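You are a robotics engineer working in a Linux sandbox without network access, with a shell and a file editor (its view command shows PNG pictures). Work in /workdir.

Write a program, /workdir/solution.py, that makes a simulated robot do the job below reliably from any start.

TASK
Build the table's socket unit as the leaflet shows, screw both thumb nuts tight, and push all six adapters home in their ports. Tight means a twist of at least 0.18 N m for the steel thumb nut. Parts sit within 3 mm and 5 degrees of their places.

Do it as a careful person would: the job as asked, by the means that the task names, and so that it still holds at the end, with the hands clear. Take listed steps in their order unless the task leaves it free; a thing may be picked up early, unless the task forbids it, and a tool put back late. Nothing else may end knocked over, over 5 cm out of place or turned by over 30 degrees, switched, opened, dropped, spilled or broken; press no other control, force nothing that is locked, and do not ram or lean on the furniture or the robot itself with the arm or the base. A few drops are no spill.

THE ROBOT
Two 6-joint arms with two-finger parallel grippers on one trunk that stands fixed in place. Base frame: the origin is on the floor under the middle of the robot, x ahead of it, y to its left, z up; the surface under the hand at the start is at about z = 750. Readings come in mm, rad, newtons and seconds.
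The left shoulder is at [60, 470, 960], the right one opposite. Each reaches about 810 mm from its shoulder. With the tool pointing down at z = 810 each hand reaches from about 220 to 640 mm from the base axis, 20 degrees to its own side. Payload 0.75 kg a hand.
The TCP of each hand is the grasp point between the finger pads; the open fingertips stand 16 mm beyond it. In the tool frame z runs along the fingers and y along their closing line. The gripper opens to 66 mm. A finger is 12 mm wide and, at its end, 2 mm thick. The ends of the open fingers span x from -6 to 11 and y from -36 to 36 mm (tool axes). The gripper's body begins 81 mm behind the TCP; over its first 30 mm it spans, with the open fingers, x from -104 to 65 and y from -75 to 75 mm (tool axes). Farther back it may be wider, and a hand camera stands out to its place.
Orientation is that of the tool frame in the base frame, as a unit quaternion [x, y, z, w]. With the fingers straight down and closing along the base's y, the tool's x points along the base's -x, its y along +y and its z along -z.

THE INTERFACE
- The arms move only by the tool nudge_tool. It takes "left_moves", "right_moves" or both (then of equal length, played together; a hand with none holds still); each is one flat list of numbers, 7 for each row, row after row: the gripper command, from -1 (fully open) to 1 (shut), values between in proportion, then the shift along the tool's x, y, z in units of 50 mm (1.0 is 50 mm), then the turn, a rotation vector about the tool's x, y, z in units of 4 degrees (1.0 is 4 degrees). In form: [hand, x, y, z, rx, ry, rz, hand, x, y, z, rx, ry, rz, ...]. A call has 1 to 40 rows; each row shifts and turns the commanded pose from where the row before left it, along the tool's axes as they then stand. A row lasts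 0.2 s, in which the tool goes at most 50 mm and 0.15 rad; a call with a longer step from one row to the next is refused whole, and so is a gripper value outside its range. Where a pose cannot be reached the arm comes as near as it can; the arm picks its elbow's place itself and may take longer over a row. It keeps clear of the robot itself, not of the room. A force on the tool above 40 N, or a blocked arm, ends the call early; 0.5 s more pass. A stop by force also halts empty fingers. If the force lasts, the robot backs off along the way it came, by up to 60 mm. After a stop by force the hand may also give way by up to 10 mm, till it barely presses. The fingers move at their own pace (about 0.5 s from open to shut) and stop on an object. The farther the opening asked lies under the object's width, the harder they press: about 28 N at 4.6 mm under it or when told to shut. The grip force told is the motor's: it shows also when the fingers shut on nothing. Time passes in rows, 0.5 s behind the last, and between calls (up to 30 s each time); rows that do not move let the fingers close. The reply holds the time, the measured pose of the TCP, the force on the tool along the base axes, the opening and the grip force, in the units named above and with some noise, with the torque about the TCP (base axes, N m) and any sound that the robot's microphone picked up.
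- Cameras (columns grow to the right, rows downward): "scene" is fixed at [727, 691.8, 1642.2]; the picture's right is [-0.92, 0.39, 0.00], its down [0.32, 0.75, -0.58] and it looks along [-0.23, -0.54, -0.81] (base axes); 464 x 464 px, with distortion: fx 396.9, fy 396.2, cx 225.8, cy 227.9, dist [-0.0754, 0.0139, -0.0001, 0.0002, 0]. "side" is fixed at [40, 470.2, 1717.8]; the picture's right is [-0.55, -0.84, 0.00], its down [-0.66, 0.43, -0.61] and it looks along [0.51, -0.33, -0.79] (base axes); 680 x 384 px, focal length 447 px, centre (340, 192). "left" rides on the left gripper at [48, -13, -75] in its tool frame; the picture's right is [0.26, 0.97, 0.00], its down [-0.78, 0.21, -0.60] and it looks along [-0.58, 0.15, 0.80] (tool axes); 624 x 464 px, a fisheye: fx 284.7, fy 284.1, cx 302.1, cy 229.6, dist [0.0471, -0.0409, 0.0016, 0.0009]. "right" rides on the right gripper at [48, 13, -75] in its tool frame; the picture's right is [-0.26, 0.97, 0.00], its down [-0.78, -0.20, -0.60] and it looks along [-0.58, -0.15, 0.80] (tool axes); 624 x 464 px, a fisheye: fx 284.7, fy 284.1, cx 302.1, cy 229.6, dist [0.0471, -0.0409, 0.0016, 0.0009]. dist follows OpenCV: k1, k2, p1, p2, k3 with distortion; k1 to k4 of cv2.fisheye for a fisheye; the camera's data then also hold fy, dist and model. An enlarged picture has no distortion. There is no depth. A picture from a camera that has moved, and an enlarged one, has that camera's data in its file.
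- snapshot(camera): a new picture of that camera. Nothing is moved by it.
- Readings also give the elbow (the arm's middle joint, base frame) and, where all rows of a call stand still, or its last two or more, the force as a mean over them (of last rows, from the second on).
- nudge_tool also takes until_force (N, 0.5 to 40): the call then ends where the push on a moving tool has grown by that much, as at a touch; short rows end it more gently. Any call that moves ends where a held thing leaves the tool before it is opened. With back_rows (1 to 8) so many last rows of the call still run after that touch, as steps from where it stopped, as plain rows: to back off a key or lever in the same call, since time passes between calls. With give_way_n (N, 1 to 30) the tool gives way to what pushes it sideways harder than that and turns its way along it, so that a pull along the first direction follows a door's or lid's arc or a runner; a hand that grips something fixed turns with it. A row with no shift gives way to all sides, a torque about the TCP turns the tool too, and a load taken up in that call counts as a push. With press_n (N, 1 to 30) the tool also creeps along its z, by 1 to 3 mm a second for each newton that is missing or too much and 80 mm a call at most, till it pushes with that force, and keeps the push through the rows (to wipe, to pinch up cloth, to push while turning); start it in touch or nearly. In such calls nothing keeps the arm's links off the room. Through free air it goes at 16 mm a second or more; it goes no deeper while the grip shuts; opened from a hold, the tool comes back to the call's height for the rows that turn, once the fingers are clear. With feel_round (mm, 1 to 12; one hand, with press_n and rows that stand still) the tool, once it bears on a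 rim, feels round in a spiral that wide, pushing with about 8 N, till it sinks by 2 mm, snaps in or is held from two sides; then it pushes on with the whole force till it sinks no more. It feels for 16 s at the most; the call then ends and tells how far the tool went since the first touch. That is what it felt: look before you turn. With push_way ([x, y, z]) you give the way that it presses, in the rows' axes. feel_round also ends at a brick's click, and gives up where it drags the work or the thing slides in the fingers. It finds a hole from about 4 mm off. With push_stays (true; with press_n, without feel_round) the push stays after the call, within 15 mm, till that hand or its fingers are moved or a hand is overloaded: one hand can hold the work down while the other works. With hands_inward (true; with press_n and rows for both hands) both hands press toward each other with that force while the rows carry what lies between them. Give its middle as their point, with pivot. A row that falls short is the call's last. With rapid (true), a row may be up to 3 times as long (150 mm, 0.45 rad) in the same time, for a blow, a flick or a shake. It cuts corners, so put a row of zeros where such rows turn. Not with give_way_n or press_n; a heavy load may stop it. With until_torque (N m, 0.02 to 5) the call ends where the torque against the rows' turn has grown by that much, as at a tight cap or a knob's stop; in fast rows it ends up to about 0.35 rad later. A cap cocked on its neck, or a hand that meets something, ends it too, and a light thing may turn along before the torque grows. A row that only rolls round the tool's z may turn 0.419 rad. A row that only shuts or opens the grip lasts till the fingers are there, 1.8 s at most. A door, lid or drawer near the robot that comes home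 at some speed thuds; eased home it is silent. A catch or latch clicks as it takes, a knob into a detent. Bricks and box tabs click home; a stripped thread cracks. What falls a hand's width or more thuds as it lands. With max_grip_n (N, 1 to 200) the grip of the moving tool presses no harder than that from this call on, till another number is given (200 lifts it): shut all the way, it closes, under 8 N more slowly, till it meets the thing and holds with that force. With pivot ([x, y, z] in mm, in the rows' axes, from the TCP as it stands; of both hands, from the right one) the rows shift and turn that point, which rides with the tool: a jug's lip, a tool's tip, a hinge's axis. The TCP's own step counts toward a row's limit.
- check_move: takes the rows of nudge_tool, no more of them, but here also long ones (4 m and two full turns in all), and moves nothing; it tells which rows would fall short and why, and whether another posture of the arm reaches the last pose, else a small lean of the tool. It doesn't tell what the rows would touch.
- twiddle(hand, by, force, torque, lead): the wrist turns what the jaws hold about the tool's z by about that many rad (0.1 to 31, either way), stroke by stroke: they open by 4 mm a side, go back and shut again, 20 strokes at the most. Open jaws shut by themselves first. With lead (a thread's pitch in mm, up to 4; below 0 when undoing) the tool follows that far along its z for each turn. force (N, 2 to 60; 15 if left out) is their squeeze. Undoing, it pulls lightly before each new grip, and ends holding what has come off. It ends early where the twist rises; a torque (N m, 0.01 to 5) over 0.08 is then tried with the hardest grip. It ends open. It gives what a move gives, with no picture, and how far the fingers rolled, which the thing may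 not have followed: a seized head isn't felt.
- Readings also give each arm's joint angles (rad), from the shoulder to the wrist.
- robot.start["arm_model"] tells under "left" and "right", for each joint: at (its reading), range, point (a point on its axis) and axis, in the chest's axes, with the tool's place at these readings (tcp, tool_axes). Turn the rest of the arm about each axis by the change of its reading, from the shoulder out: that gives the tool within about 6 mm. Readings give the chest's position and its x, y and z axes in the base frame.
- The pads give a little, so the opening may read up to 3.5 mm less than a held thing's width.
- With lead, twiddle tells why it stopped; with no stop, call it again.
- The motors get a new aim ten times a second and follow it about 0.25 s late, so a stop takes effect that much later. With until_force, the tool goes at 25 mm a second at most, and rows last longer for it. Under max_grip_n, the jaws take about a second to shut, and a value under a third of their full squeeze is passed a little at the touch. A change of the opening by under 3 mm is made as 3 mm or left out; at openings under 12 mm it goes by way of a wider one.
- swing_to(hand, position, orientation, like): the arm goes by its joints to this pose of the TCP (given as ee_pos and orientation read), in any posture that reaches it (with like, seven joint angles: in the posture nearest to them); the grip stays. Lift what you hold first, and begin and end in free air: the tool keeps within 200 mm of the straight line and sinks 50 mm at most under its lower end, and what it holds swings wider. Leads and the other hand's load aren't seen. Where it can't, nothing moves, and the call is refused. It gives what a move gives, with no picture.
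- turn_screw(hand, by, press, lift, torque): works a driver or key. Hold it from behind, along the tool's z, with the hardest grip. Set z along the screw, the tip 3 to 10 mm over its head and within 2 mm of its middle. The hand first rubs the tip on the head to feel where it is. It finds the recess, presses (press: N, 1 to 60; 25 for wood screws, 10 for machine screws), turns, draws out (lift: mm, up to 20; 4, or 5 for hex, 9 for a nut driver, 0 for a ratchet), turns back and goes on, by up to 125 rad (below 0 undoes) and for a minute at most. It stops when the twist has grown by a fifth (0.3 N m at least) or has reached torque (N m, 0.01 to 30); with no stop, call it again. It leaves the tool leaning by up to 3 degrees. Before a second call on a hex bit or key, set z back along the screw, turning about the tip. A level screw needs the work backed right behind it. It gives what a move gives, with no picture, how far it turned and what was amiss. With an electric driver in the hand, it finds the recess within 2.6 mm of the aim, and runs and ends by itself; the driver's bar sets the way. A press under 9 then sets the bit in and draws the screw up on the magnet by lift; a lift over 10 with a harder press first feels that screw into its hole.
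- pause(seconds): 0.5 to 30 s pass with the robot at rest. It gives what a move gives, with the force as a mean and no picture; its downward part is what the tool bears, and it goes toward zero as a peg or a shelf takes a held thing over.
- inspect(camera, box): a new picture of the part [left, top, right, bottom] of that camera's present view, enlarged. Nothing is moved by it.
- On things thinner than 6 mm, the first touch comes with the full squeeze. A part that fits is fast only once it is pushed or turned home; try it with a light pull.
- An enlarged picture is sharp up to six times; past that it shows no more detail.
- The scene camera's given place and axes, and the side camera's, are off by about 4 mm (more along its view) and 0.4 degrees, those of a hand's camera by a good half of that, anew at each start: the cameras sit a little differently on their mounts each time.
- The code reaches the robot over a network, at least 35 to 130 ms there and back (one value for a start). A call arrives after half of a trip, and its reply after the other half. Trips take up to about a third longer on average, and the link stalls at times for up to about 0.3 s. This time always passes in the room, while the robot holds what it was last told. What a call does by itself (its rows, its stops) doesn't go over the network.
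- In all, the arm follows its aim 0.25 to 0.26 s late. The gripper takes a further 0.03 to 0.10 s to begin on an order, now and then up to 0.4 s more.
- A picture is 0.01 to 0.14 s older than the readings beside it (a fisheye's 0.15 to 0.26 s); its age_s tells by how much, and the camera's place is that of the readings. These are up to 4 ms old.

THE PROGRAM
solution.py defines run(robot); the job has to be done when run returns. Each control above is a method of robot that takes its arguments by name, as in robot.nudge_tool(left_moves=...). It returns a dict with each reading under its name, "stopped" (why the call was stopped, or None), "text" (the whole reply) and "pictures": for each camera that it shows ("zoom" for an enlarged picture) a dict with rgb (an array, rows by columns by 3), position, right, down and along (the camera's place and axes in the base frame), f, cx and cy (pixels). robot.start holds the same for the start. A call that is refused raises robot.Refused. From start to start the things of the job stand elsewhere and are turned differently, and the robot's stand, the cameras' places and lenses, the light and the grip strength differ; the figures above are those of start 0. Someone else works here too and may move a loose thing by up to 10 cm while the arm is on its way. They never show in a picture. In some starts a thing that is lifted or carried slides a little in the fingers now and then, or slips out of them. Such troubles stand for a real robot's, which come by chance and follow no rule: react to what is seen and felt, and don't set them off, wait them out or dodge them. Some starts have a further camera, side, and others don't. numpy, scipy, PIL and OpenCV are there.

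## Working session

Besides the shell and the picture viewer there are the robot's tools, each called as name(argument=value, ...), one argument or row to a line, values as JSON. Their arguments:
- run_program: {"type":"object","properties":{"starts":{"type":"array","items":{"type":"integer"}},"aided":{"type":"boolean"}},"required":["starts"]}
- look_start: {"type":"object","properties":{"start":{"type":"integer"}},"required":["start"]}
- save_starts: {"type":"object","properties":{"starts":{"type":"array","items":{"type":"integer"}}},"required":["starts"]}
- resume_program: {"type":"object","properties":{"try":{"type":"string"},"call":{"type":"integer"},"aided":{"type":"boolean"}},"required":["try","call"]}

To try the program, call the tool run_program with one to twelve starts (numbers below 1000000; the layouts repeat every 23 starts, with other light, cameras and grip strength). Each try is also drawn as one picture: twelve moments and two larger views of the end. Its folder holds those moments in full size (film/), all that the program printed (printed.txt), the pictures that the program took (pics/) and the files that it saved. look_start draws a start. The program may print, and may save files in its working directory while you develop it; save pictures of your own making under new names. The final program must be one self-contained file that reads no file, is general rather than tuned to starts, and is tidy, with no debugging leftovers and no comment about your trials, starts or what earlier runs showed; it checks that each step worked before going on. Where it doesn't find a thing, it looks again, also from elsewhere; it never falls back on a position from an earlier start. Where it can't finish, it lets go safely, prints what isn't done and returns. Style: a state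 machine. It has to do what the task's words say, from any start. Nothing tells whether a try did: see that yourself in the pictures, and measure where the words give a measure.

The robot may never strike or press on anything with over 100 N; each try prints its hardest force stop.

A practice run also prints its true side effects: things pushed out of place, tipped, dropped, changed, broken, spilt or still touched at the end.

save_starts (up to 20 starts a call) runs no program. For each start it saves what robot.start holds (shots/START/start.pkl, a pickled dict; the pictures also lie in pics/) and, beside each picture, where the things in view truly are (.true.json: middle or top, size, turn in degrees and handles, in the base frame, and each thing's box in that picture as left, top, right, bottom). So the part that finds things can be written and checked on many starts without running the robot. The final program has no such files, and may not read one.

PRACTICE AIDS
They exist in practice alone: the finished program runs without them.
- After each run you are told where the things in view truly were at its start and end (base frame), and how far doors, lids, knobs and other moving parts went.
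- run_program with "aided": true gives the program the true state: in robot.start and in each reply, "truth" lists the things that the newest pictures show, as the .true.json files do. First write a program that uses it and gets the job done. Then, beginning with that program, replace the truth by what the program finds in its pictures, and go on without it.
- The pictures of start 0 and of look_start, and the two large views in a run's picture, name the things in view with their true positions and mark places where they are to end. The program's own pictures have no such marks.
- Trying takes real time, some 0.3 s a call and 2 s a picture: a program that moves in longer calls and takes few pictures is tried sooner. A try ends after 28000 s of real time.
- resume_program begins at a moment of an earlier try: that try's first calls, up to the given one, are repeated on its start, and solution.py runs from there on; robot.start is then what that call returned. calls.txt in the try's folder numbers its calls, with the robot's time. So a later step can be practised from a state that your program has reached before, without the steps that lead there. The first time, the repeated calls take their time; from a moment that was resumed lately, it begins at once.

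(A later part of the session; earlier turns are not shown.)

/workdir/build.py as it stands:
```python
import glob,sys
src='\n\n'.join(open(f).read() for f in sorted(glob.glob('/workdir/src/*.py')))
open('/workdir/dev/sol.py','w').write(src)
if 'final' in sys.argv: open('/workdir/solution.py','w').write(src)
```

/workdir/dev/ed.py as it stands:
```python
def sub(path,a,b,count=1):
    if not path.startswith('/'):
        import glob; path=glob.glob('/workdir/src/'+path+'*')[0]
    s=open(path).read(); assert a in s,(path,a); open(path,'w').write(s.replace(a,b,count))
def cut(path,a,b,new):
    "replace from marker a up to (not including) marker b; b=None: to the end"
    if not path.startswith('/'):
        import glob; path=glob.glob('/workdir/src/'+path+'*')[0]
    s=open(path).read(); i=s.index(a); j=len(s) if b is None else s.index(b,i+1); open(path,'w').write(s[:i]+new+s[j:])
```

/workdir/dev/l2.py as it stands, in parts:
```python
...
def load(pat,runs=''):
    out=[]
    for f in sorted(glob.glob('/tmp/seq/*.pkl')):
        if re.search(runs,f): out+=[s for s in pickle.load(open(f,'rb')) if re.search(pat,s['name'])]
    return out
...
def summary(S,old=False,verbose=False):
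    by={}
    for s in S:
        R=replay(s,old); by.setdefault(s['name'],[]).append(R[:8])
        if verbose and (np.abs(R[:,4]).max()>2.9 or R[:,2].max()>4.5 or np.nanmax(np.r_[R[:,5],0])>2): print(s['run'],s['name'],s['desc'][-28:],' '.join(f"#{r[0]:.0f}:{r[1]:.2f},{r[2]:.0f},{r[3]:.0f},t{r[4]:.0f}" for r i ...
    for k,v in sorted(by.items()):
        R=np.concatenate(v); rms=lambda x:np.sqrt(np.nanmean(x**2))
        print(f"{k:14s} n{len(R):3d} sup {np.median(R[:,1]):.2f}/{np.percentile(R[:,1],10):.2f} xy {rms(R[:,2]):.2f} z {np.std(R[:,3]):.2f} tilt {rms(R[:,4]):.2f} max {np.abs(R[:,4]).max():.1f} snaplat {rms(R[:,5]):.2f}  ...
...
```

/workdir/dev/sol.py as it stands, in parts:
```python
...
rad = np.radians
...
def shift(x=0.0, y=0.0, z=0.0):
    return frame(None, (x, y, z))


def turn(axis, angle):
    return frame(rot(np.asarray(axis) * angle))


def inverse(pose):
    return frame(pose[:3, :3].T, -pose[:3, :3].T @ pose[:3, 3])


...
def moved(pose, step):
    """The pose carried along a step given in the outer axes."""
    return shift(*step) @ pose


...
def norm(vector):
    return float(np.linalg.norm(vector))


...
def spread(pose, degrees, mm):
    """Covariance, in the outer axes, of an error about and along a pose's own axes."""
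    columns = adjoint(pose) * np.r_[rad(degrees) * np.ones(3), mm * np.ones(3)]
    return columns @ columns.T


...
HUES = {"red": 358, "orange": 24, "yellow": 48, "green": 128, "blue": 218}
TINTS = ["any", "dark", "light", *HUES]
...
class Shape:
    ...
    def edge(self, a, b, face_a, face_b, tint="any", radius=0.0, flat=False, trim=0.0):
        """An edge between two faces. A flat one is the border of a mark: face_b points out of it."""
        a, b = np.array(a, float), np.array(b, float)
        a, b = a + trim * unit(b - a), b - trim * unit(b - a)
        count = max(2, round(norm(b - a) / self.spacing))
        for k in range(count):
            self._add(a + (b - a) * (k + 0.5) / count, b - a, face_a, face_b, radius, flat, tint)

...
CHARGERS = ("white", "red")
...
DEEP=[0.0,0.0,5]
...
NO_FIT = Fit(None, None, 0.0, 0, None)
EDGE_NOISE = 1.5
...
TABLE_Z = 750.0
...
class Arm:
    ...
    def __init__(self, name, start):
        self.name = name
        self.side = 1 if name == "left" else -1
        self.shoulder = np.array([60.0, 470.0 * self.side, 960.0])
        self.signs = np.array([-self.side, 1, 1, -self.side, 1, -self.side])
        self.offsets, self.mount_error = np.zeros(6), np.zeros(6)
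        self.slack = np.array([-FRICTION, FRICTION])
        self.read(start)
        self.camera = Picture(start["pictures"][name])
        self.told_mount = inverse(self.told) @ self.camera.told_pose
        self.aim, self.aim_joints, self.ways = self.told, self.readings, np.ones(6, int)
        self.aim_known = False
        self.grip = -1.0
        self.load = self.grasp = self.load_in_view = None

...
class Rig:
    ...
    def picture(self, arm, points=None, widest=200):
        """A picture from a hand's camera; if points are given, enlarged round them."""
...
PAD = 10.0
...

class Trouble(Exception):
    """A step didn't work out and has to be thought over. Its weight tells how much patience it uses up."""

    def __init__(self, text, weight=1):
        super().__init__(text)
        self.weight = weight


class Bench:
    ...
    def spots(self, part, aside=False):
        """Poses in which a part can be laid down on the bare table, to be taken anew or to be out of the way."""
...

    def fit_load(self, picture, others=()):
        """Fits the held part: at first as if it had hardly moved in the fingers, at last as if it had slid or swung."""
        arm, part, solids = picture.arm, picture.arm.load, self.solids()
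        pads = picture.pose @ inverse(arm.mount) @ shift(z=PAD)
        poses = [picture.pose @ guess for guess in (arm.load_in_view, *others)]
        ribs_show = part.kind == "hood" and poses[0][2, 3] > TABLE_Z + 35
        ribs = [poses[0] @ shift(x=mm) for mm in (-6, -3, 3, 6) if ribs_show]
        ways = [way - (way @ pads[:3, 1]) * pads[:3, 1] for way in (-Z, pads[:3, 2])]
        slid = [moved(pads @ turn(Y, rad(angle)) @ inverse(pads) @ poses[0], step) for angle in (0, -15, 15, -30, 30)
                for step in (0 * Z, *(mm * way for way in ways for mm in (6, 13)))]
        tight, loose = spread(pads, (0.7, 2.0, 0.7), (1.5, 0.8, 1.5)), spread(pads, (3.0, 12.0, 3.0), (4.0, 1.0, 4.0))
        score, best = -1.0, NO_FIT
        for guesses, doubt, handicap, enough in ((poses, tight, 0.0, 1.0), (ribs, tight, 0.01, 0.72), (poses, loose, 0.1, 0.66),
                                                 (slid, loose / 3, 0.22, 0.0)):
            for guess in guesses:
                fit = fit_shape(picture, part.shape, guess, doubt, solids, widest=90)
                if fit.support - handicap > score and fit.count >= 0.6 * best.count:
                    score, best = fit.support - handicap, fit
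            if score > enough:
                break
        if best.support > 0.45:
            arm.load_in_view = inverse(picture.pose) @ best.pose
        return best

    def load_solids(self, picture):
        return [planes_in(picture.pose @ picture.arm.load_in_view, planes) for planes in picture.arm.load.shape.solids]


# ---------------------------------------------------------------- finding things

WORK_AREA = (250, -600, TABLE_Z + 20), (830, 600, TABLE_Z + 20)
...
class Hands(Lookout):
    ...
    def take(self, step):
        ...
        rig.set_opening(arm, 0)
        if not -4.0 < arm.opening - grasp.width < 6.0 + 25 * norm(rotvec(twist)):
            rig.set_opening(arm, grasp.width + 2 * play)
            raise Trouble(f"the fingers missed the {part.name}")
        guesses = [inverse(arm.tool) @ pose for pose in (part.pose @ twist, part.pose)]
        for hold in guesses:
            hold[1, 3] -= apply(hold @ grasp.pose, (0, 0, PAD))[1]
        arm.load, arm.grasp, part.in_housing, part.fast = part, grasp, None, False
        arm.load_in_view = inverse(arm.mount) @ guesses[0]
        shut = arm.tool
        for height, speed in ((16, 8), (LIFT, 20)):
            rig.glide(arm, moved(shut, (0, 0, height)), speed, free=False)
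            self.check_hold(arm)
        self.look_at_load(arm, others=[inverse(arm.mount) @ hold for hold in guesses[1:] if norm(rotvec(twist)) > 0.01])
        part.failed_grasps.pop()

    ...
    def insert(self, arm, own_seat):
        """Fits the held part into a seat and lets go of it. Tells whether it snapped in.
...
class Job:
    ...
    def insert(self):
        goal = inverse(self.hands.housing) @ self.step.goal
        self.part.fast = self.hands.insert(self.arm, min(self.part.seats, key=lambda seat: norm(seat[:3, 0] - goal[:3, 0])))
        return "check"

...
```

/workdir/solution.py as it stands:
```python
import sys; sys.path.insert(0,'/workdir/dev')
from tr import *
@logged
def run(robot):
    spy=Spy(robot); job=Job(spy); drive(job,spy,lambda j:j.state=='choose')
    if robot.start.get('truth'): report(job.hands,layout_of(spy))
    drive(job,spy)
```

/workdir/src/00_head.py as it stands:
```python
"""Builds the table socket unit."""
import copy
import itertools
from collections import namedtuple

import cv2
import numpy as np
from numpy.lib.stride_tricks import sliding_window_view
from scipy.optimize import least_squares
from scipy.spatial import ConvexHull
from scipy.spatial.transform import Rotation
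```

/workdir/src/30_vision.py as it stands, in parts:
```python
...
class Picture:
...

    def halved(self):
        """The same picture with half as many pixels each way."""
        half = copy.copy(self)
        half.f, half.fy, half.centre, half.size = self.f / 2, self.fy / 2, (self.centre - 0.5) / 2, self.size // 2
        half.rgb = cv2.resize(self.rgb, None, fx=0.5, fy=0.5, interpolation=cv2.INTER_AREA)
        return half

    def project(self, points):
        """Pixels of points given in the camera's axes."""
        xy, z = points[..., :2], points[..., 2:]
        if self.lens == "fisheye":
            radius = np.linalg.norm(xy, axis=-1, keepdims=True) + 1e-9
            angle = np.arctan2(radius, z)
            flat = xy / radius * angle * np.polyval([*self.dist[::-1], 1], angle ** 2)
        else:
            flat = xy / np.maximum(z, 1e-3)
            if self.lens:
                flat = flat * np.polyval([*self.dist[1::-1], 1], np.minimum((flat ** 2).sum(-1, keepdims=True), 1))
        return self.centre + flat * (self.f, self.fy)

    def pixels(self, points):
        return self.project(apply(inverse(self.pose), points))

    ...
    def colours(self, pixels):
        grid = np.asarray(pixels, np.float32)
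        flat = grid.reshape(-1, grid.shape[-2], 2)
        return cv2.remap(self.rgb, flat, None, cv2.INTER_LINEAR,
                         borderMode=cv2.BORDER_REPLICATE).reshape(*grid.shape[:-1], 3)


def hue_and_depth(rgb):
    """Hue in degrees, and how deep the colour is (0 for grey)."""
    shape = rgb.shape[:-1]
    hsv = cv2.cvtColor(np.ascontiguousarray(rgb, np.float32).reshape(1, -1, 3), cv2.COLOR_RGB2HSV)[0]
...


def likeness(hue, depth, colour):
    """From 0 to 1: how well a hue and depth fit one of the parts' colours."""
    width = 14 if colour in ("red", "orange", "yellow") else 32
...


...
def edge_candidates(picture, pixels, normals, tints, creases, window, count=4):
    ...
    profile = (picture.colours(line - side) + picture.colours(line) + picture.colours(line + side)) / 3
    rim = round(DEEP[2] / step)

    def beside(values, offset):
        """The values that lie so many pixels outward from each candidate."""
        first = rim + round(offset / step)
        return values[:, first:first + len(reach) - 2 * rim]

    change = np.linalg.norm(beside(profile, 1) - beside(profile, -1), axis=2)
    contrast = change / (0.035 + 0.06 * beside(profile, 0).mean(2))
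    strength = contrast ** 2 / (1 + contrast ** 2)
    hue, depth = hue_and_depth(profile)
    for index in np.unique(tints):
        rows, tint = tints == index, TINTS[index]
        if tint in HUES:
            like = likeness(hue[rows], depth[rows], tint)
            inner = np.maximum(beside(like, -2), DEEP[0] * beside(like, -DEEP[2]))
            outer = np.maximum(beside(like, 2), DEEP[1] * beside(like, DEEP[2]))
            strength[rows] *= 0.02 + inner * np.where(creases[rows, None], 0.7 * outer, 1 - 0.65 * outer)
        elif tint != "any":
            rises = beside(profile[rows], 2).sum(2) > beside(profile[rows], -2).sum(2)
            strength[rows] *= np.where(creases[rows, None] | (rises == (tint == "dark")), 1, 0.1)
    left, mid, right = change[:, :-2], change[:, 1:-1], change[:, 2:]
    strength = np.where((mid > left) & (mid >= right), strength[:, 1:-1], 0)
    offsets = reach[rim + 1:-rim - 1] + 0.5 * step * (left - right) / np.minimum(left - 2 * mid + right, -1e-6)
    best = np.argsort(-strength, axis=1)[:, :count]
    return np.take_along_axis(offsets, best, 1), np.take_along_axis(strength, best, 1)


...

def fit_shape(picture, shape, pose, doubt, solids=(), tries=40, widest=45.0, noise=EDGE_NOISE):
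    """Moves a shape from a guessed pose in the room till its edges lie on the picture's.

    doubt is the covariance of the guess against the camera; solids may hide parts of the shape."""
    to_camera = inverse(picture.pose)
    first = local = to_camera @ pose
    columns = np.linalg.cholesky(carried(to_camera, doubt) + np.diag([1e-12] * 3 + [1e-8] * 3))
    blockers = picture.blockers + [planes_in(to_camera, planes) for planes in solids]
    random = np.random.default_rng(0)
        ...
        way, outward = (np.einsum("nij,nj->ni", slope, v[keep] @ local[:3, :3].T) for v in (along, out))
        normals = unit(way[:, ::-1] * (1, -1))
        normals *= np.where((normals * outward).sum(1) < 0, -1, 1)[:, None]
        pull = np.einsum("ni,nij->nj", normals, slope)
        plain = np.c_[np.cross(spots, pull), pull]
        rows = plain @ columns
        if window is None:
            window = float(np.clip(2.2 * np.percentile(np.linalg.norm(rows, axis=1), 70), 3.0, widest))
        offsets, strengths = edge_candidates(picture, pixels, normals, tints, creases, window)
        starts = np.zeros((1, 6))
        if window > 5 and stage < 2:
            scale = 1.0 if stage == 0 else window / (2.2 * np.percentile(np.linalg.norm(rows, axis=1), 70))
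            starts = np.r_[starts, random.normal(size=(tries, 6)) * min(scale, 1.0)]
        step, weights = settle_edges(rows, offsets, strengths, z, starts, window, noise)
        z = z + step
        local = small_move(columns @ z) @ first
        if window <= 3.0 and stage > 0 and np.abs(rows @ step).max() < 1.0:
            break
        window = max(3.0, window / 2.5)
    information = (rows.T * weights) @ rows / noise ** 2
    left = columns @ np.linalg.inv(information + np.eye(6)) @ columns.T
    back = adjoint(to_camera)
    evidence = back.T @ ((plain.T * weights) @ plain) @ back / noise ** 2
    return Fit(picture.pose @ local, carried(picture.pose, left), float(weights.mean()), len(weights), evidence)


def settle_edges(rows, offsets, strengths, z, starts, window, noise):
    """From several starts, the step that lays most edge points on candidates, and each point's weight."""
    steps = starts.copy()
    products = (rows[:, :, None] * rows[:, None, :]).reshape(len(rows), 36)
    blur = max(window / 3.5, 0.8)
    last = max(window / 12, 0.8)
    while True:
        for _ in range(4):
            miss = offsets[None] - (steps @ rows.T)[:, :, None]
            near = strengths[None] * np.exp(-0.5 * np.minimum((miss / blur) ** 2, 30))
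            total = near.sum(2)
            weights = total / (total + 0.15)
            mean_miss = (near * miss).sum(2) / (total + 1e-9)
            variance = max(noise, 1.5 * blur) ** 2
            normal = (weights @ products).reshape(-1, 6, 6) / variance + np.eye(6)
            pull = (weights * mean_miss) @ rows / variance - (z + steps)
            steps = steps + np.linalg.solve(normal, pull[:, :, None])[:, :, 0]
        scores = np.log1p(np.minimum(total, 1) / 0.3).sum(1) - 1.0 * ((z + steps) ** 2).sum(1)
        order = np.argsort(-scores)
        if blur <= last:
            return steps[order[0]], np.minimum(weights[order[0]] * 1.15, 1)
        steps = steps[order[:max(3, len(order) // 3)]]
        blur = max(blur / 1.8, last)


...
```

```bash
cd /workdir && cat > /tmp/e.py <<'EOF'
import sys; sys.path.insert(0,'/workdir/dev')
from ed import *
cut('30','DEEP=[','    left, mid, right','''DEEP=[0.8,6.0,0.8]
def edge_candidates(picture, pixels, normals, tints, creases, window, scale, count=4):
    """Steps in colour along each normal: their offsets in pixels, and their strengths from 0 to 1.

    scale is in pixels a millimetre. A part's colour is also looked for behind the gleam on its edge."""
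    step, soft, deep = 0.5 if window < 6 else 1.0, np.clip(scale / DEEP[1], 1, 2), np.clip(DEEP[0] * scale, 2, 9)
    rim = round(max(deep, 2 * soft) / step)
    reach = step * np.arange(-np.ceil((window + 1) / step) - rim, np.ceil((window + 1) / step) + rim + 1)
    line = pixels[:, None] + reach[None, :, None] * normals[:, None]
    side = normals[:, None, ::-1] * (1.3, -1.3) * soft
    profile = (picture.colours(line - side) + picture.colours(line) + picture.colours(line + side)) / 3

    def beside(values, offset):
        """The values that lie so many pixels outward from each candidate."""
        first = rim + round(offset / step)
        return values[:, first:first + len(reach) - 2 * rim]

    change = np.linalg.norm(beside(profile, soft) - beside(profile, -soft), axis=2)
    contrast = change / (0.035 + 0.06 * beside(profile, 0).mean(2))
    strength = contrast ** 2 / (1 + contrast ** 2)
    hue, depth = hue_and_depth(profile)
    for index in np.unique(tints):
        rows, tint = tints == index, TINTS[index]
        if tint in HUES:
            like = likeness(hue[rows], depth[rows], tint)
            inner = np.maximum(beside(like, -2 * soft), 0.7 * beside(like, -deep))
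            outer = np.maximum(beside(like, 2 * soft), beside(like, deep))
            strength[rows] *= 0.02 + inner * np.where(creases[rows, None], 0.7 * outer, 1 - 0.65 * outer)
        elif tint != "any":
            rises = beside(profile[rows], 2).sum(2) > beside(profile[rows], -2).sum(2)
            strength[rows] *= np.where(creases[rows, None] | (rises == (tint == "dark")), 1, 0.1)
''')
sub('30','tints, creases, window)\n        starts','tints, creases, window, picture.f / np.median(spots[:, 2]))\n        starts')
sub('30','    blur = max(window / 3.5, 0.8)\n    last = max(window / 12, 0.8)','    blur = max(window / 3.5, DEEP[2])\n    last = max(window / 12, DEEP[2])')
EOF
python3 /tmp/e.py && python3 build.py && cd dev && (python3 l3.py '(green|blue) plug' '1,1.5,0.2,0,(0.8,6,0.8)' '1,1.5,0.2,0,(0.8,99,0.8)' '1,1.5,0.2,0,(0.8,4,0.8)' > /tmp/o1 &  python3 l3.py '(green|blue) plug' '1,1.5,0.2,0,(0.8,6,1.2)' '1,2.2,0.2,0,(0.8,5,1.2)' '0,1.5,0.2,0,(0.8,6,0.8)'  > /tmp/o2; wait; cat /tmp/o1 /tmp/o2)
```

```text
-- 1,1.5,0.2,0,(0.8,6,0.8)
blue plug      n 48 sup 0.74/0.58 xy 1.44 z 0.72 tilt 0.52 max 2.0 snaplat 0.67 max 1.1
green plug     n 61 sup 0.68/0.55 xy 1.69 z 0.77 tilt 0.89 max 4.2 snaplat 0.94 max 2.4
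-- 1,1.5,0.2,0,(0.8,99,0.8)
blue plug      n 48 sup 0.73/0.57 xy 1.46 z 0.70 tilt 0.55 max 2.1 snaplat 0.62 max 0.9
green plug     n 61 sup 0.68/0.56 xy 1.70 z 0.77 tilt 0.91 max 4.0 snaplat 0.94 max 2.4
-- 1,1.5,0.2,0,(0.8,4,0.8)
blue plug      n 48 sup 0.70/0.56 xy 1.49 z 0.65 tilt 0.68 max 2.9 snaplat 0.80 max 1.2
green plug     n 61 sup 0.67/0.54 xy 1.70 z 0.87 tilt 1.03 max 4.7 snaplat 0.90 max 2.3
-- 1,1.5,0.2,0,(0.8,6,1.2)
blue plug      n 48 sup 0.78/0.63 xy 1.44 z 0.70 tilt 0.49 max 1.4 snaplat 0.62 max 0.9
green plug     n 61 sup 0.72/0.60 xy 1.69 z 0.76 tilt 0.88 max 3.9 snaplat 0.97 max 2.4
-- 1,2.2,0.2,0,(0.8,5,1.2)
blue plug      n 48 sup 0.78/0.65 xy 1.48 z 0.66 tilt 0.62 max 2.8 snaplat 0.73 max 1.1
green plug     n 61 sup 0.71/0.59 xy 1.70 z 0.86 tilt 1.01 max 4.4 snaplat 0.89 max 2.1
-- 0,1.5,0.2,0,(0.8,6,0.8)
blue plug      n 48 sup 0.74/0.58 xy 1.39 z 0.71 tilt 0.43 max 1.2 snaplat 0.69 max 1.1
green plug     n 61 sup 0.70/0.60 xy 1.72 z 0.78 tilt 1.83 max 10.0 snaplat 0.56 max 0.8
```

```bash
cd /workdir && cat > /tmp/e.py <<'EOF'
import sys; sys.path.insert(0,'/workdir/dev')
from ed import *
sub('30','DEEP=[0.8,6.0,0.8]\n','')
sub('30','''    step, soft, deep = 0.5 if window < 6 else 1.0, np.clip(scale / DEEP[1], 1, 2), np.clip(DEEP[0] * scale, 2, 9)
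    rim = round(max(deep, 2 * soft) / step)''','''    step, deep = 0.5 if window < 6 else 1.0, np.clip(0.8 * scale, 2, 9)
    rim = round(deep / step)''')
sub('30',' * (1.3, -1.3) * soft',' * (1.3, -1.3)')
sub('30','beside(profile, soft) - beside(profile, -soft)','beside(profile, 1) - beside(profile, -1)')
sub('30','beside(like, -2 * soft)','beside(like, -2)')
sub('30','beside(like, 2 * soft)','beside(like, 2)')
sub('30','''        offsets, strengths = edge_candidates(picture, pixels, normals, tints, creases, window, picture.f / np.median(spots[:, 2]))''','''        scale = picture.f / np.median(np.linalg.norm(spots, axis=1))
        offsets, strengths = edge_candidates(picture, pixels, normals, tints, creases, window, scale)''')
sub('30','''            scale = 1.0 if stage == 0 else window / (2.2 * np.percentile(np.linalg.norm(rows, axis=1), 70))
            starts = np.r_[starts, random.normal(size=(tries, 6)) * min(scale, 1.0)]''','''            share = 1.0 if stage == 0 else window / (2.2 * np.percentile(np.linalg.norm(rows, axis=1), 70))
            starts = np.r_[starts, random.normal(size=(tries, 6)) * min(share, 1.0)]''')
sub('30','starts, window, noise)\n        z =','starts, window, np.clip(0.15 * scale, 0.8, 1.3))\n        z =')
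sub('30','starts, window, noise):\n    """From several starts, the step that lays most edge points on candidates, and each point\'s weight."""','starts, window, finest):\n    """From several starts, the step that lays most edge points on candidates, and each point\'s weight."""')
sub('30','max(window / 3.5, DEEP[2])','max(window / 3.5, finest)')
sub('30','max(window / 12, DEEP[2])','max(window / 12, finest)')
sub('30','max(noise, 1.5 * blur)','max(EDGE_NOISE, 1.5 * blur)')
sub('30',', noise=EDGE_NOISE):','):')
sub('30','rows / noise ** 2','rows / EDGE_NOISE ** 2')
sub('30','back / noise ** 2','back / EDGE_NOISE ** 2')
cut('30','    def halved','    def project','')
sub('00','import copy\n','')
cut('70','    def fit_load','    def load_solids','''    def fit_load(self, picture, others=()):
        """Fits the held part: at first as if it had hardly moved in the fingers, at last as if it had slid or swung.

        A fit that strays from the hold as it was taken has to be the better by a handicap."""
        arm, part, solids = picture.arm, picture.arm.load, self.solids()
        pads, latest = picture.pose @ inverse(arm.mount) @ shift(z=PAD), picture.pose @ arm.load_in_view
        taken = [picture.pose @ guess for guess in (arm.first_in_view, *others)]
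        ribs_show = part.kind == "hood" and latest[2, 3] > TABLE_Z + 35
        near = [latest] * (arm.load_in_view is not arm.first_in_view) + [latest @ shift(x=mm) for mm in (-6, -3, 3, 6) if ribs_show]
        ways = [way - (way @ pads[:3, 1]) * pads[:3, 1] for way in (-Z, pads[:3, 2])]
        slid = [moved(pads @ turn(Y, rad(angle)) @ inverse(pads) @ latest, step) for angle in (0, -15, 15, -30, 30)
                for step in (0 * Z, *(mm * way for way in ways for mm in (6, 13)))]
        tight, loose = spread(pads, (0.7, 2.0, 0.7), (1.5, 0.8, 1.5)), spread(pads, (3.0, 12.0, 3.0), (4.0, 1.0, 4.0))
        caution = HCAUT[0] if part.kind == "plug" and part.colour not in CHARGERS else 0.01
        score, best, strayed = -1.0, NO_FIT, False
        for guesses, doubt, handicap, enough in ((taken, tight, 0.0, 1.0), (near, tight, caution, 0.72),
                                                 ([latest], loose, caution + 0.1, 0.62), (slid, loose / 3, caution + 0.2, 0.0)):
            for guess in guesses:
                fit = fit_shape(picture, part.shape, guess, doubt, solids, widest=90)
                if fit.support - handicap > score and fit.count >= 0.6 * best.count:
                    score, best, strayed = fit.support - handicap, fit, guess is not taken[0] and guess is not latest or doubt is not tight
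            if score > enough:
                break
        if best.support > 0.45:
            arm.load_in_view = inverse(picture.pose) @ best.pose
            if strayed:
                arm.first_in_view = arm.load_in_view
        return best

''')
sub('70','class Trouble','HCAUT=[0.1]\nclass Trouble')
sub('40','self.load = self.grasp = self.load_in_view = None','self.load = self.grasp = self.load_in_view = self.first_in_view = None')
sub('80','arm.load_in_view = inverse(arm.mount) @ guesses[0]','arm.load_in_view = arm.first_in_view = inverse(arm.mount) @ guesses[0]')
EOF
python3 /tmp/e.py && python3 build.py && cd dev && cat > /tmp/q.py <<'EOF'
import sys; sys.path.insert(0,'/workdir/dev')
from l2 import *
S=load('(green|blue) plug','')
for c in sys.argv[1:]:
    sol.HCAUT[0]=float(c); print('--',c); summary(S,False,True)
EOF
(python3 /tmp/q.py 0.06 > /tmp/o1 & python3 /tmp/q.py 0.12 > /tmp/o2; wait; cat /tmp/o1 /tmp/o2 | cut -c1-250)
```

```text
-- 0.06
026_start81 green plug t w11 22L>25L to [512.  49.] #206:0.57,1,-0,t0 #207:0.63,1,-1,t0 #209:0.54,3,0,t1 lat 2.5
026_start86 green plug t w11 20L>20L to [513. -43.] #236:0.84,5,1,t0 #237:0.71,2,1,t-0 #239:0.71,1,0,t1 lat 0.6
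030_start94 green plug t w11 45L>45L to [512.  50.] #204:0.76,3,-1,t0 #205:0.77,3,-1,t-0 #206:0.63,1,-0,t-0 #207:0.65,1,-0,t1 #208:0.57,1,-0,t1 #210:0.65,1,1,t1 #212:0.68,2,1,t-7 #214:0.68,1,0,t-7 #216:0.71,1,1,t-3 lat 0.0
blue plug      n 48 sup 0.77/0.64 xy 1.43 z 0.69 tilt 0.48 max 1.3 snaplat 0.61 max 0.9
green plug     n 61 sup 0.72/0.62 xy 1.72 z 0.77 tilt 1.42 max 6.9 snaplat 0.98 max 2.5
-- 0.12
026_start81 green plug t w11 22L>25L to [512.  49.] #206:0.57,1,-0,t0 #207:0.55,1,-1,t-0 #209:0.54,3,0,t1 lat 2.5
026_start86 green plug t w11 20L>20L to [513. -43.] #236:0.84,5,1,t0 #237:0.71,2,1,t-0 #239:0.71,1,0,t1 lat 0.6
030_start94 green plug t w11 45L>45L to [512.  50.] #204:0.76,3,-1,t0 #205:0.77,3,-1,t-0 #206:0.63,1,-0,t-0 #207:0.65,1,-0,t1 #208:0.57,1,-0,t1 #210:0.65,1,1,t1 #212:0.68,2,1,t-7 #214:0.68,1,0,t-7 #216:0.71,1,1,t-3 lat 0.0
blue plug      n 48 sup 0.77/0.64 xy 1.43 z 0.69 tilt 0.48 max 1.3 snaplat 0.61 max 0.9
green plug     n 61 sup 0.72/0.61 xy 1.73 z 0.80 tilt 1.44 max 6.9 snaplat 0.98 max 2.5
```

```bash
cd /workdir && sed -i '/^HCAUT/d; s/HCAUT\[0\]/0.08/' src/70_bench.py && python3 build.py && cd dev && (python3 l2.py 'module' 030 v > /tmp/o1 & (python3 l2.py 'hood|nut|(white|red|yellow|orange) plug' 030 v > /tmp/o2; python3 l2.py 'module|hood|nut|(white|red|yellow|orange) plug' 030 old > /tmp/o3); wait; cat /tmp/o1 /tmp/o2 | cut -c1-200 | grep -v '^030' ; echo; cat /tmp/o3; cat /tmp/o1 /tmp/o2 | grep '^030' | grep -E 't-?([3-9]|[0-9][0-9])( |$)' | cut -c1-230)
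```

```text
black module   n 53 sup 0.93/0.85 xy 1.70 z 0.76 tilt 0.91 max 2.4 snaplat nan max 0.0
blue module    n 58 sup 0.89/0.82 xy 1.98 z 0.87 tilt 0.57 max 1.2 snaplat nan max 0.0
green module   n 57 sup 0.86/0.79 xy 1.92 z 0.81 tilt 1.02 max 3.8 snaplat nan max 0.0
orange module  n 80 sup 0.90/0.83 xy 2.05 z 0.71 tilt 0.53 max 1.7 snaplat nan max 0.0
red module     n 76 sup 0.89/0.87 xy 1.93 z 0.84 tilt 0.62 max 3.0 snaplat nan max 0.0
white module   n 50 sup 0.95/0.93 xy 2.16 z 0.70 tilt 0.44 max 1.8 snaplat nan max 0.0
yellow module  n 76 sup 0.87/0.81 xy 2.21 z 0.98 tilt 1.10 max 3.8 snaplat nan max 0.0
grey hood      n 78 sup 0.91/0.86 xy 1.59 z 1.01 tilt 1.27 max 8.1 snaplat nan max 0.0
left nut       n 62 sup 0.84/0.68 xy 2.42 z 0.86 tilt 0.63 max 1.4 snaplat nan max 0.0
orange plug    n 32 sup 0.83/0.77 xy 1.36 z 0.49 tilt 0.54 max 0.9 snaplat 0.78 max 1.1
red plug       n 47 sup 0.84/0.80 xy 1.51 z 0.91 tilt 0.80 max 2.3 snaplat 0.75 max 1.3
right nut      n 50 sup 0.82/0.68 xy 1.43 z 0.76 tilt 0.91 max 2.5 snaplat nan max 0.0
white plug     n 61 sup 0.89/0.84 xy 2.09 z 1.41 tilt 1.52 max 6.6 snaplat 0.54 max 0.8
yellow plug    n 40 sup 0.85/0.69 xy 1.83 z 1.02 tilt 0.49 max 1.4 snaplat 0.64 max 0.8

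black module   n 53 sup 0.90/0.78 xy 1.68 z 0.75 tilt 0.85 max 2.1 snaplat nan max 0.0
blue module    n 58 sup 0.90/0.85 xy 1.97 z 0.87 tilt 0.56 max 1.2 snaplat nan max 0.0
green module   n 57 sup 0.86/0.69 xy 1.89 z 0.85 tilt 0.91 max 3.7 snaplat nan max 0.0
grey hood      n 78 sup 0.92/0.86 xy 1.55 z 0.95 tilt 0.59 max 1.5 snaplat nan max 0.0
left nut       n 62 sup 0.79/0.56 xy 2.30 z 0.88 tilt 0.49 max 0.8 snaplat nan max 0.0
orange module  n 80 sup 0.91/0.81 xy 2.06 z 0.71 tilt 0.54 max 1.7 snaplat nan max 0.0
orange plug    n 32 sup 0.85/0.79 xy 1.36 z 0.47 tilt 0.57 max 1.5 snaplat 0.77 max 1.2
red module     n 76 sup 0.90/0.84 xy 1.93 z 0.82 tilt 0.49 max 1.2 snaplat nan max 0.0
red plug       n 47 sup 0.89/0.83 xy 1.50 z 0.92 tilt 0.82 max 2.3 snaplat 0.80 max 1.3
right nut      n 50 sup 0.75/0.55 xy 1.39 z 0.67 tilt 0.68 max 1.8 snaplat nan max 0.0
white module   n 50 sup 0.93/0.90 xy 2.16 z 0.71 tilt 0.45 max 2.0 snaplat nan max 0.0
white plug     n 61 sup 0.88/0.81 xy 2.12 z 1.43 tilt 1.54 max 6.6 snaplat 0.53 max 0.8
yellow module  n 76 sup 0.84/0.75 xy 2.22 z 0.79 tilt 1.00 max 3.5 snaplat nan max 0.0
yellow plug    n 40 sup 0.89/0.67 xy 1.95 z 1.12 tilt 1.36 max 4.4 snaplat 0.83 max 1.1
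030_start101 red module t w45 10H>10H to [515. -85.] #88:0.92,3,1,t-0 #89:0.91,2,1,t0 #90:0.61,2,2,t-3 #92:0.88,2,1,t-1 #93:0.93,3,1,t0 lat 0.0
030_start94 yellow module t w45 25H>25H to [514.  20.] #111:0.77,3,4,t4 #112:0.79,1,4,t-2 #113:0.74,2,4,t-1 #115:0.77,1,2,t2 lat 0.0
030_start95 yellow module t w45 26H>25H to [517. -79.] #111:0.74,2,2,t3 #112:0.83,2,2,t-2 #113:0.82,2,2,t-2 #115:0.84,2,1,t-2 lat 0.0
030_start96 white module eft w45 6L>5L to [318.   0.] #72:0.92,5,0,t1 #73:0.94,4,1,t0 lat 0.0
030_start96 yellow module eft w27 6L>5L to [319.   2.] #122:0.95,6,1,t-0 #123:0.94,3,2,t0 lat 0.0
030_start97 green module t w45 18H>20H to [519. -54.] #91:0.89,1,2,t2 #92:0.87,1,0,t-3 #93:0.84,2,1,t-4 #95:0.89,1,1,t-2 lat 0.0
030_start94 grey hood 59 31L~10>30L to [515. 101.] #131:0.67,3,3,t8 #132:0.76,1,1,t5 lat 0.0
030_start96 left nut t w26 50L>50L to [562.  39.] #173:0.88,4,1,t1 #174:0.81,0,1,t1 #175:0.83,1,1,t-0 #177:0.78,5,-1,t1 lat 0.0
030_start97 white plug  w42 3L>50L to [ 277. -310.] #141:0.60,4,5,t7 #142:0.75,5,2,t6 #143:0.66,2,7,t3 lat 0.0/workdir/dev/l2.py:32: RuntimeWarning: Mean of empty slice
  R=np.concatenate(v); rms=lambda x:np.sqrt(np.nanmean(x**2))
/workdir/dev/l2.py:32: RuntimeWarning: Mean of empty slice
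  R=np.concatenate(v); rms=lambda x:np.sqrt(np.nanmean(x**2))
/workdir/dev/l2.py:32: RuntimeWarning: Mean of empty slice
  R=np.concatenate(v); rms=lambda x:np.sqrt(np.nanmean(x**2))
```

```bash
cd /workdir && python3 dev/lg.py 030_start101 275 400 -housing -crept -went -press | cut -c1-120; python3 dev/lg.py 030_start92 385 420 -housing -crept -went | cut -c1-120;  python3 dev/lg.py 030_start92 517 548 -housing -crept -went | cut -c1-120; python3 dev/lg.py 030_start103 245 304 -housing -crept -went| cut -c1-120; python3 dev/lg.py 030_start97 0 150 '+white plug' | tail -2
```

```text
== 030_start101
275.8 [181] TAKE red module right w45 15L>15L to [515 -85]
283.6 #78 red module sup 0.93 n 176 moved [0.2 -0.5 1.7] [-0.6 0.6 -0.2] T[320 8 771] y-150 t0
289.2 shut 43.9 32.6
292 #79 load sup 0.94 n 153 change [0.6 1.1 -0.1] r[0.0 -0.2 0.0] w 43.9 T[320 7 812] y-150 t0
292 [191] INSERT red module right w45 15L>15L to [515 -85]
296.6 #80 load sup 0.91 n 152 change [0.1 0.1 -0.1] r[-0.2 -0.0 0.0] w 43.9 T[515 -77 826] y-89 t1
299.2 #81 load sup 0.90 n 153 change [0 0 0] r[0.0 0.0 0.0] w 43.9 T[517 -77 807] y-90 t0
299.2 seat rel [-0.9 -1.1 28.8] r[0.0 0 -0.1]
314.6 feel rel [-6 1.1 8.8] r[0.1 -0.5 -0.2] F [1 0 10]
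319.7 #83 load sup 0.91 n 157 change [0 0 -2.2] r[0.1 -18.3 0.1] w 43.9 T[518 -77 809] y-90 t18
319.7 seat rel [6.1 -1.9 32.2] r[-0.4 -18.2 -0.3]
319.7 TROUBLE the red module has shifted in the fingers
319.7 [209] RECOVER red module
322.1 #85 load sup 0.91 n 155 change [0 0 0] r[0.0 0.0 -0.0] w 43.9 T[519 -76 842] y-90 t18
322.1 [211] LAY_DOWN red module right w45 4H>4H to [318 -101]
326.2 #86 load sup 0.92 n 154 change [0 0 0.1] r[0.1 0.0 0.0] w 43.9 T[319 -93 814] y-30 t0
335.2 [219] TAKE red module right w45 10H>10H to [515 -85]
336.9 #87 red module sup 0.94 n 180 moved [1.2 2.5 1.6] [0.6 -0.2 0] T[321 -96 771] y-30 t0
342.7 shut 43.9 33.2
345.6 #88 load sup 0.90 n 154 change [0.3 1.1 0] r[-0.1 -0.1 -0.1] w 43.9 T[323 -88 817] y-30 t1
345.6 [228] INSERT red module right w45 10H>10H to [515 -85]
353.9 #89 load sup 0.90 n 155 change [-0.1 0 2.6] r[0.8 4.4 0.4] w 43.9 T[516 -75 828] y90 t5
357.4 #90 load sup 0.72 n 127 change [-0.7 0.2 7.7] r[-1.8 3.6 -0.1] w 37.9 T[514 -78 798] y90 t4
357.4 seat rel [-0.6 1.1 20.7] r[2.1 3.3 0.1]
357.4 TROUBLE the red module has shifted in the fingers
357.4 [234] RECOVER red module
360.8 #92 load sup 0.93 n 129 change [-0.1 0 0.1] r[0.0 0 0.1] w 37.9 T[513 -79 837] y90 t4
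360.8 [236] LAY_DOWN red module right w39 2H>2H to [318 -101]
369.4 #93 load sup 0.97 n 129 change [0 0 0.1] r[0.0 -0.0 -0.0] w 37.9 T[319 -95 814] y-29 t0
378.1 [244] TAKE red module right w45 10H>10H to [515 -85]
379.8 #94 red module sup 0.94 n 178 moved [0.5 2.3 1.6] [0.5 -0.1 0] T[319 -95 771] y-30 t0
385.5 shut 43.9 33.3
388.4 #95 load sup 0.89 n 154 change [0.5 1.1 0.2] r[-0.2 0.0 -0.0] w 43.9 T[319 -96 815] y-30 t0
388.4 [253] INSERT red module right w45 10H>10H to [515 -85]
396.6 #96 load sup 0.89 n 154 change [0 0 0] r[-0.0 0.0 0.0] w 43.9 T[514 -77 829] y90 t1
399.4 #97 load sup 0.81 n 154 change [0 0 0] r[-0.0 -0.0 -0.0] w 43.9 T[513 -78 807] y90 t0
399.4 seat rel [0.6 -0.5 28.9] r[0.0 -0.1 -0.3]
== 030_start92
385.5 #100 yellow module sup 0.87 n 148 moved [-1.2 -3.0 0.4] [-0.4 0.6 2.1] T[328 -7 771] y61 t0
391 shut 44.2 26.7
393.8 #101 load sup 0.88 n 131 change [0.4 1 0.4] r[0.2 -0.0 0.4] w 44.2 T[329 -8 810] y61 t0
393.8 [266] INSERT yellow module right w45 20L>20L to [507 -24]
396.8 #102 load sup 0.88 n 131 change [0 0 -0.1] r[-0.1 -0.1 0.0] w 44.2 T[518 -29 828] y90 t1
399.3 #103 load sup 0.85 n 131 change [0 0 0] r[0.0 0.0 0.0] w 44.2 T[517 -31 802] y89 t0
399.3 seat rel [-3 -1.1 24.2] r[0.2 0.6 -0.5]
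406.1 press 3 rel [0.9 -0.8 18.2] r[-0.1 -0.7 -0.0] F [8 5 10]
413.9 feel rel [-4.6 0 12.8] r[-0.1 -0.9 -0.4] F [5 3 11]
418.8 #105 load sup 0.88 n 128 change [-0.6 -0.1 -2.2] r[-1.2 -14.5 -0.5] w 43.8 T[517 -25 817] y91 t15
418.8 seat rel [8.5 -0.8 39] r[0.6 -15.0 0.9]
418.8 TROUBLE the yellow module has shifted in the fingers
418.8 [284] RECOVER yellow module
== 030_start92
517.4 #122 load sup 0.95 n 117 change [0.6 1 -0.2] r[-0.0 0.0 0.0] w 44.2 T[325 -8 810] y-119 t1
517.4 [353] INSERT orange module right w45 15L>15L to [507 -56]
520.5 #123 load sup 0.92 n 115 change [0.1 0 -0.1] r[-0.2 -0.2 -0.0] w 44.2 T[517 -60 828] y-90 t1
523.3 #124 load sup 0.88 n 114 change [0 0 0] r[0.1 0.0 0.0] w 44.2 T[516 -59 808] y-90 t1
523.3 seat rel [-0.4 -0.7 30.1] r[-0.4 0.0 0.0]
529.9 press 3 rel [1.5 -1.2 18.4] r[-0.2 -0.3 0.2] F [-8 -7 8]
542.3 feel rel [-6.3 0.1 10.1] r[0.0 -1.1 -0.2] F [2 1 11]
547.2 #126 load sup 0.89 n 109 change [0.1 0 -2.8] r[-0.0 -20.5 0.1] w 44.2 T[518 -57 816] y-89 t21
547.2 seat rel [8.8 -2 38.5] r[-0.3 -20.4 0.0]
547.2 TROUBLE the orange module has shifted in the fingers
547.2 [371] RECOVER orange module
== 030_start103
246.4 shut 39.7 33.1
249.1 #71 load sup 0.82 n 129 change [-0.4 0 0.4] r[0.1 -0.1 -0.4] w 39.7 T[750 270 812] y90 t0
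249.1 [160] INSERT red module left w41 40L>40L to [519 22]
254.7 #72 load sup 0.88 n 127 change [0.2 -0.1 -0.4] r[-0.0 0.1 -0.0] w 39.7 T[517 22 826] y91 t0
257.2 #73 load sup 0.91 n 125 change [-0.1 0 0.1] r[-0.1 0.2 -0.0] w 39.7 T[517 21 809] y90 t1
257.2 seat rel [-1.2 -0.5 30.8] r[0.1 0.1 0.0]
263.9 press 3 rel [0.2 1.9 13.2] r[0.0 -0.1 -0.0] F [-6 8 8]
266.1 feel rel [-0.3 4.8 7.3] r[-0.0 -0.9 0.1] F [-10 13 10]
270.6 #75 load sup 0.90 n 121 change [0.2 0 -2.3] r[0.4 -15.6 0.0] w 39.7 T[522 22 815] y90 t16
270.6 seat rel [-0.1 -10.6 37.2] r[-15.9 0.6 -0.0]
278 press 3 rel [-0.6 -2.6 17.8] r[-0.8 0.1 -0.3] F [9 -13 11]
281.7 #77 load sup 0.92 n 120 change [0 0 0] r[-0.3 -0.4 -0.1] w 39.7 T[518 20 810] y90 t1
281.7 seat rel [-1.4 -1.8 32] r[-0.4 0.2 0.3]
288.8 press 3 rel [0.2 -1.2 18.5] r[-0.4 -0.0 -0.0] F [-3 3 8]
292.9 feel rel [-0.3 1.8 11.7] r[-0.3 -0.5 -0.1] F [-6 6 11]
295.4 press 4 rel [0.2 0.5 11.9] r[-0.1 -0.2 0.1] F [-9 9 9]
300.5 feel rel [-0.1 7.8 -2.4] r[1.0 -0.6 0.0] F [-8 6 10]
303.1 press 4 rel [-0.4 6.7 -2.6] r[0.3 -0.6 -0.0] F [4 -11 11]
303.1 #79 load sup 0.87 n 86 change [1.1 -0.1 -3.8] r[0.2 -31.2 -0.3] w 39.7 T[515 21 787] y90 t31
303.1 seat rel [-0.8 -9.3 11.5] r[-30.9 -0.1 -0.1]
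303.1 TROUBLE the red module doesn't go all the way in
303.1 [201] RECOVER red module
118 #43 white plug sup 0.92 n 165 moved [-0.5 -40.2 7.1] [-65.9 -37.4 -150.4] T[562 -176 771] y-179 t90
118 identify white [565.3 -175.6] -> ['white plug']
```

```bash
cd /workdir; wc -l src/*.py; cat src/00_head.py src/10_geometry.py
```

```text
    10 src/00_head.py
   125 src/10_geometry.py
   257 src/20_shapes.py
   257 src/30_vision.py
    99 src/35_search.py
   367 src/40_arm.py
   133 src/50_room.py
   192 src/55_things.py
   136 src/60_plan.py
   197 src/70_bench.py
   258 src/75_lookout.py
   286 src/80_hands.py
   100 src/85_nuts.py
   179 src/90_job.py
  2596 total
"""Builds the table socket unit."""
import itertools
from collections import namedtuple

import cv2
import numpy as np
from numpy.lib.stride_tricks import sliding_window_view
from scipy.optimize import least_squares
from scipy.spatial import ConvexHull
from scipy.spatial.transform import Rotation
# ---------------------------------------------------------------- geometry

X, Y, Z = np.eye(3)
rad = np.radians


def rot(vector):
    return cv2.Rodrigues(np.asarray(vector, float))[0]


def rotvec(matrix):
    return Rotation.from_matrix(matrix[:3, :3]).as_rotvec()


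def frame(rotation=None, origin=(0, 0, 0)):
    pose = np.eye(4)
    if rotation is not None:
        pose[:3, :3] = rotation
    pose[:3, 3] = origin
    return pose


def shift(x=0.0, y=0.0, z=0.0):
    return frame(None, (x, y, z))


def turn(axis, angle):
    return frame(rot(np.asarray(axis) * angle))


def inverse(pose):
    return frame(pose[:3, :3].T, -pose[:3, :3].T @ pose[:3, 3])


def apply(pose, points):
    return np.asarray(points, float) @ pose[:3, :3].T + pose[:3, 3]


def moved(pose, step):
    """The pose carried along a step given in the outer axes."""
    return shift(*step) @ pose


def unit(vector):
    return vector / (np.linalg.norm(vector, axis=-1, keepdims=True) + 1e-12)


def norm(vector):
    return float(np.linalg.norm(vector))


def wrap(angle):
    return (angle + np.pi) % (2 * np.pi) - np.pi


def heading(vector):
    return np.arctan2(vector[1], vector[0])


def toward(point, eye, z):
    """Where the way from a point to an eye has the height z."""
    return point + (eye - point) * (z - point[2]) / (eye[2] - point[2])


def angle_between(a, b):
    return float(np.arccos(np.clip(unit(a) @ unit(b), -1, 1)))


def small_move(twist):
    """The pose change for six numbers: a rotation vector, then a shift."""
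    return frame(rot(twist[:3]), twist[3:])


def twist_of(pose):
    return np.r_[rotvec(pose), pose[:3, 3]]


def adjoint(pose):
    """Carries twists from the pose's own axes into the outer ones."""
    rotation, (x, y, z) = pose[:3, :3], pose[:3, 3]
    out = np.zeros((6, 6))
    out[:3, :3] = out[3:, 3:] = rotation
    out[3:, :3] = np.array([[0, -z, y], [z, 0, -x], [-y, x, 0]]) @ rotation
    return out


def spread(pose, degrees, mm):
    """Covariance, in the outer axes, of an error about and along a pose's own axes."""
    columns = adjoint(pose) * np.r_[rad(degrees) * np.ones(3), mm * np.ones(3)]
    return columns @ columns.T


def carried(pose, covariance):
    columns = adjoint(pose)
    return columns @ covariance @ columns.T


def between(a, b, part):
    """The pose that lies this part of the way from a to b."""
    step = inverse(a) @ b
    return a @ frame(rot(rotvec(step) * part), step[:3, 3] * part)


def box_corners(low, high):
    return np.array(list(itertools.product(*zip(low, high))), float)


def hull_planes(points, margin=0.0):
    """Rows (normal, offset) of the convex hull; inside, normal . x + offset < 0."""
    planes = np.unique(np.round(ConvexHull(points).equations, 5), axis=0)
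    planes[:, 3] -= margin
    return planes


def box_planes(low, high):
    return np.r_[np.c_[-np.eye(3), low], np.c_[np.eye(3), -np.asarray(high, float)]]


def planes_in(pose, planes):
    return planes @ inverse(pose)


def box_solids(boxes, margin=0.0):
    """The planes round boxes that are given as (pose, low corner, high corner)."""
    return [planes_in(pose, box_planes(np.subtract(low, margin), np.add(high, margin))) for pose, low, high in boxes]
```

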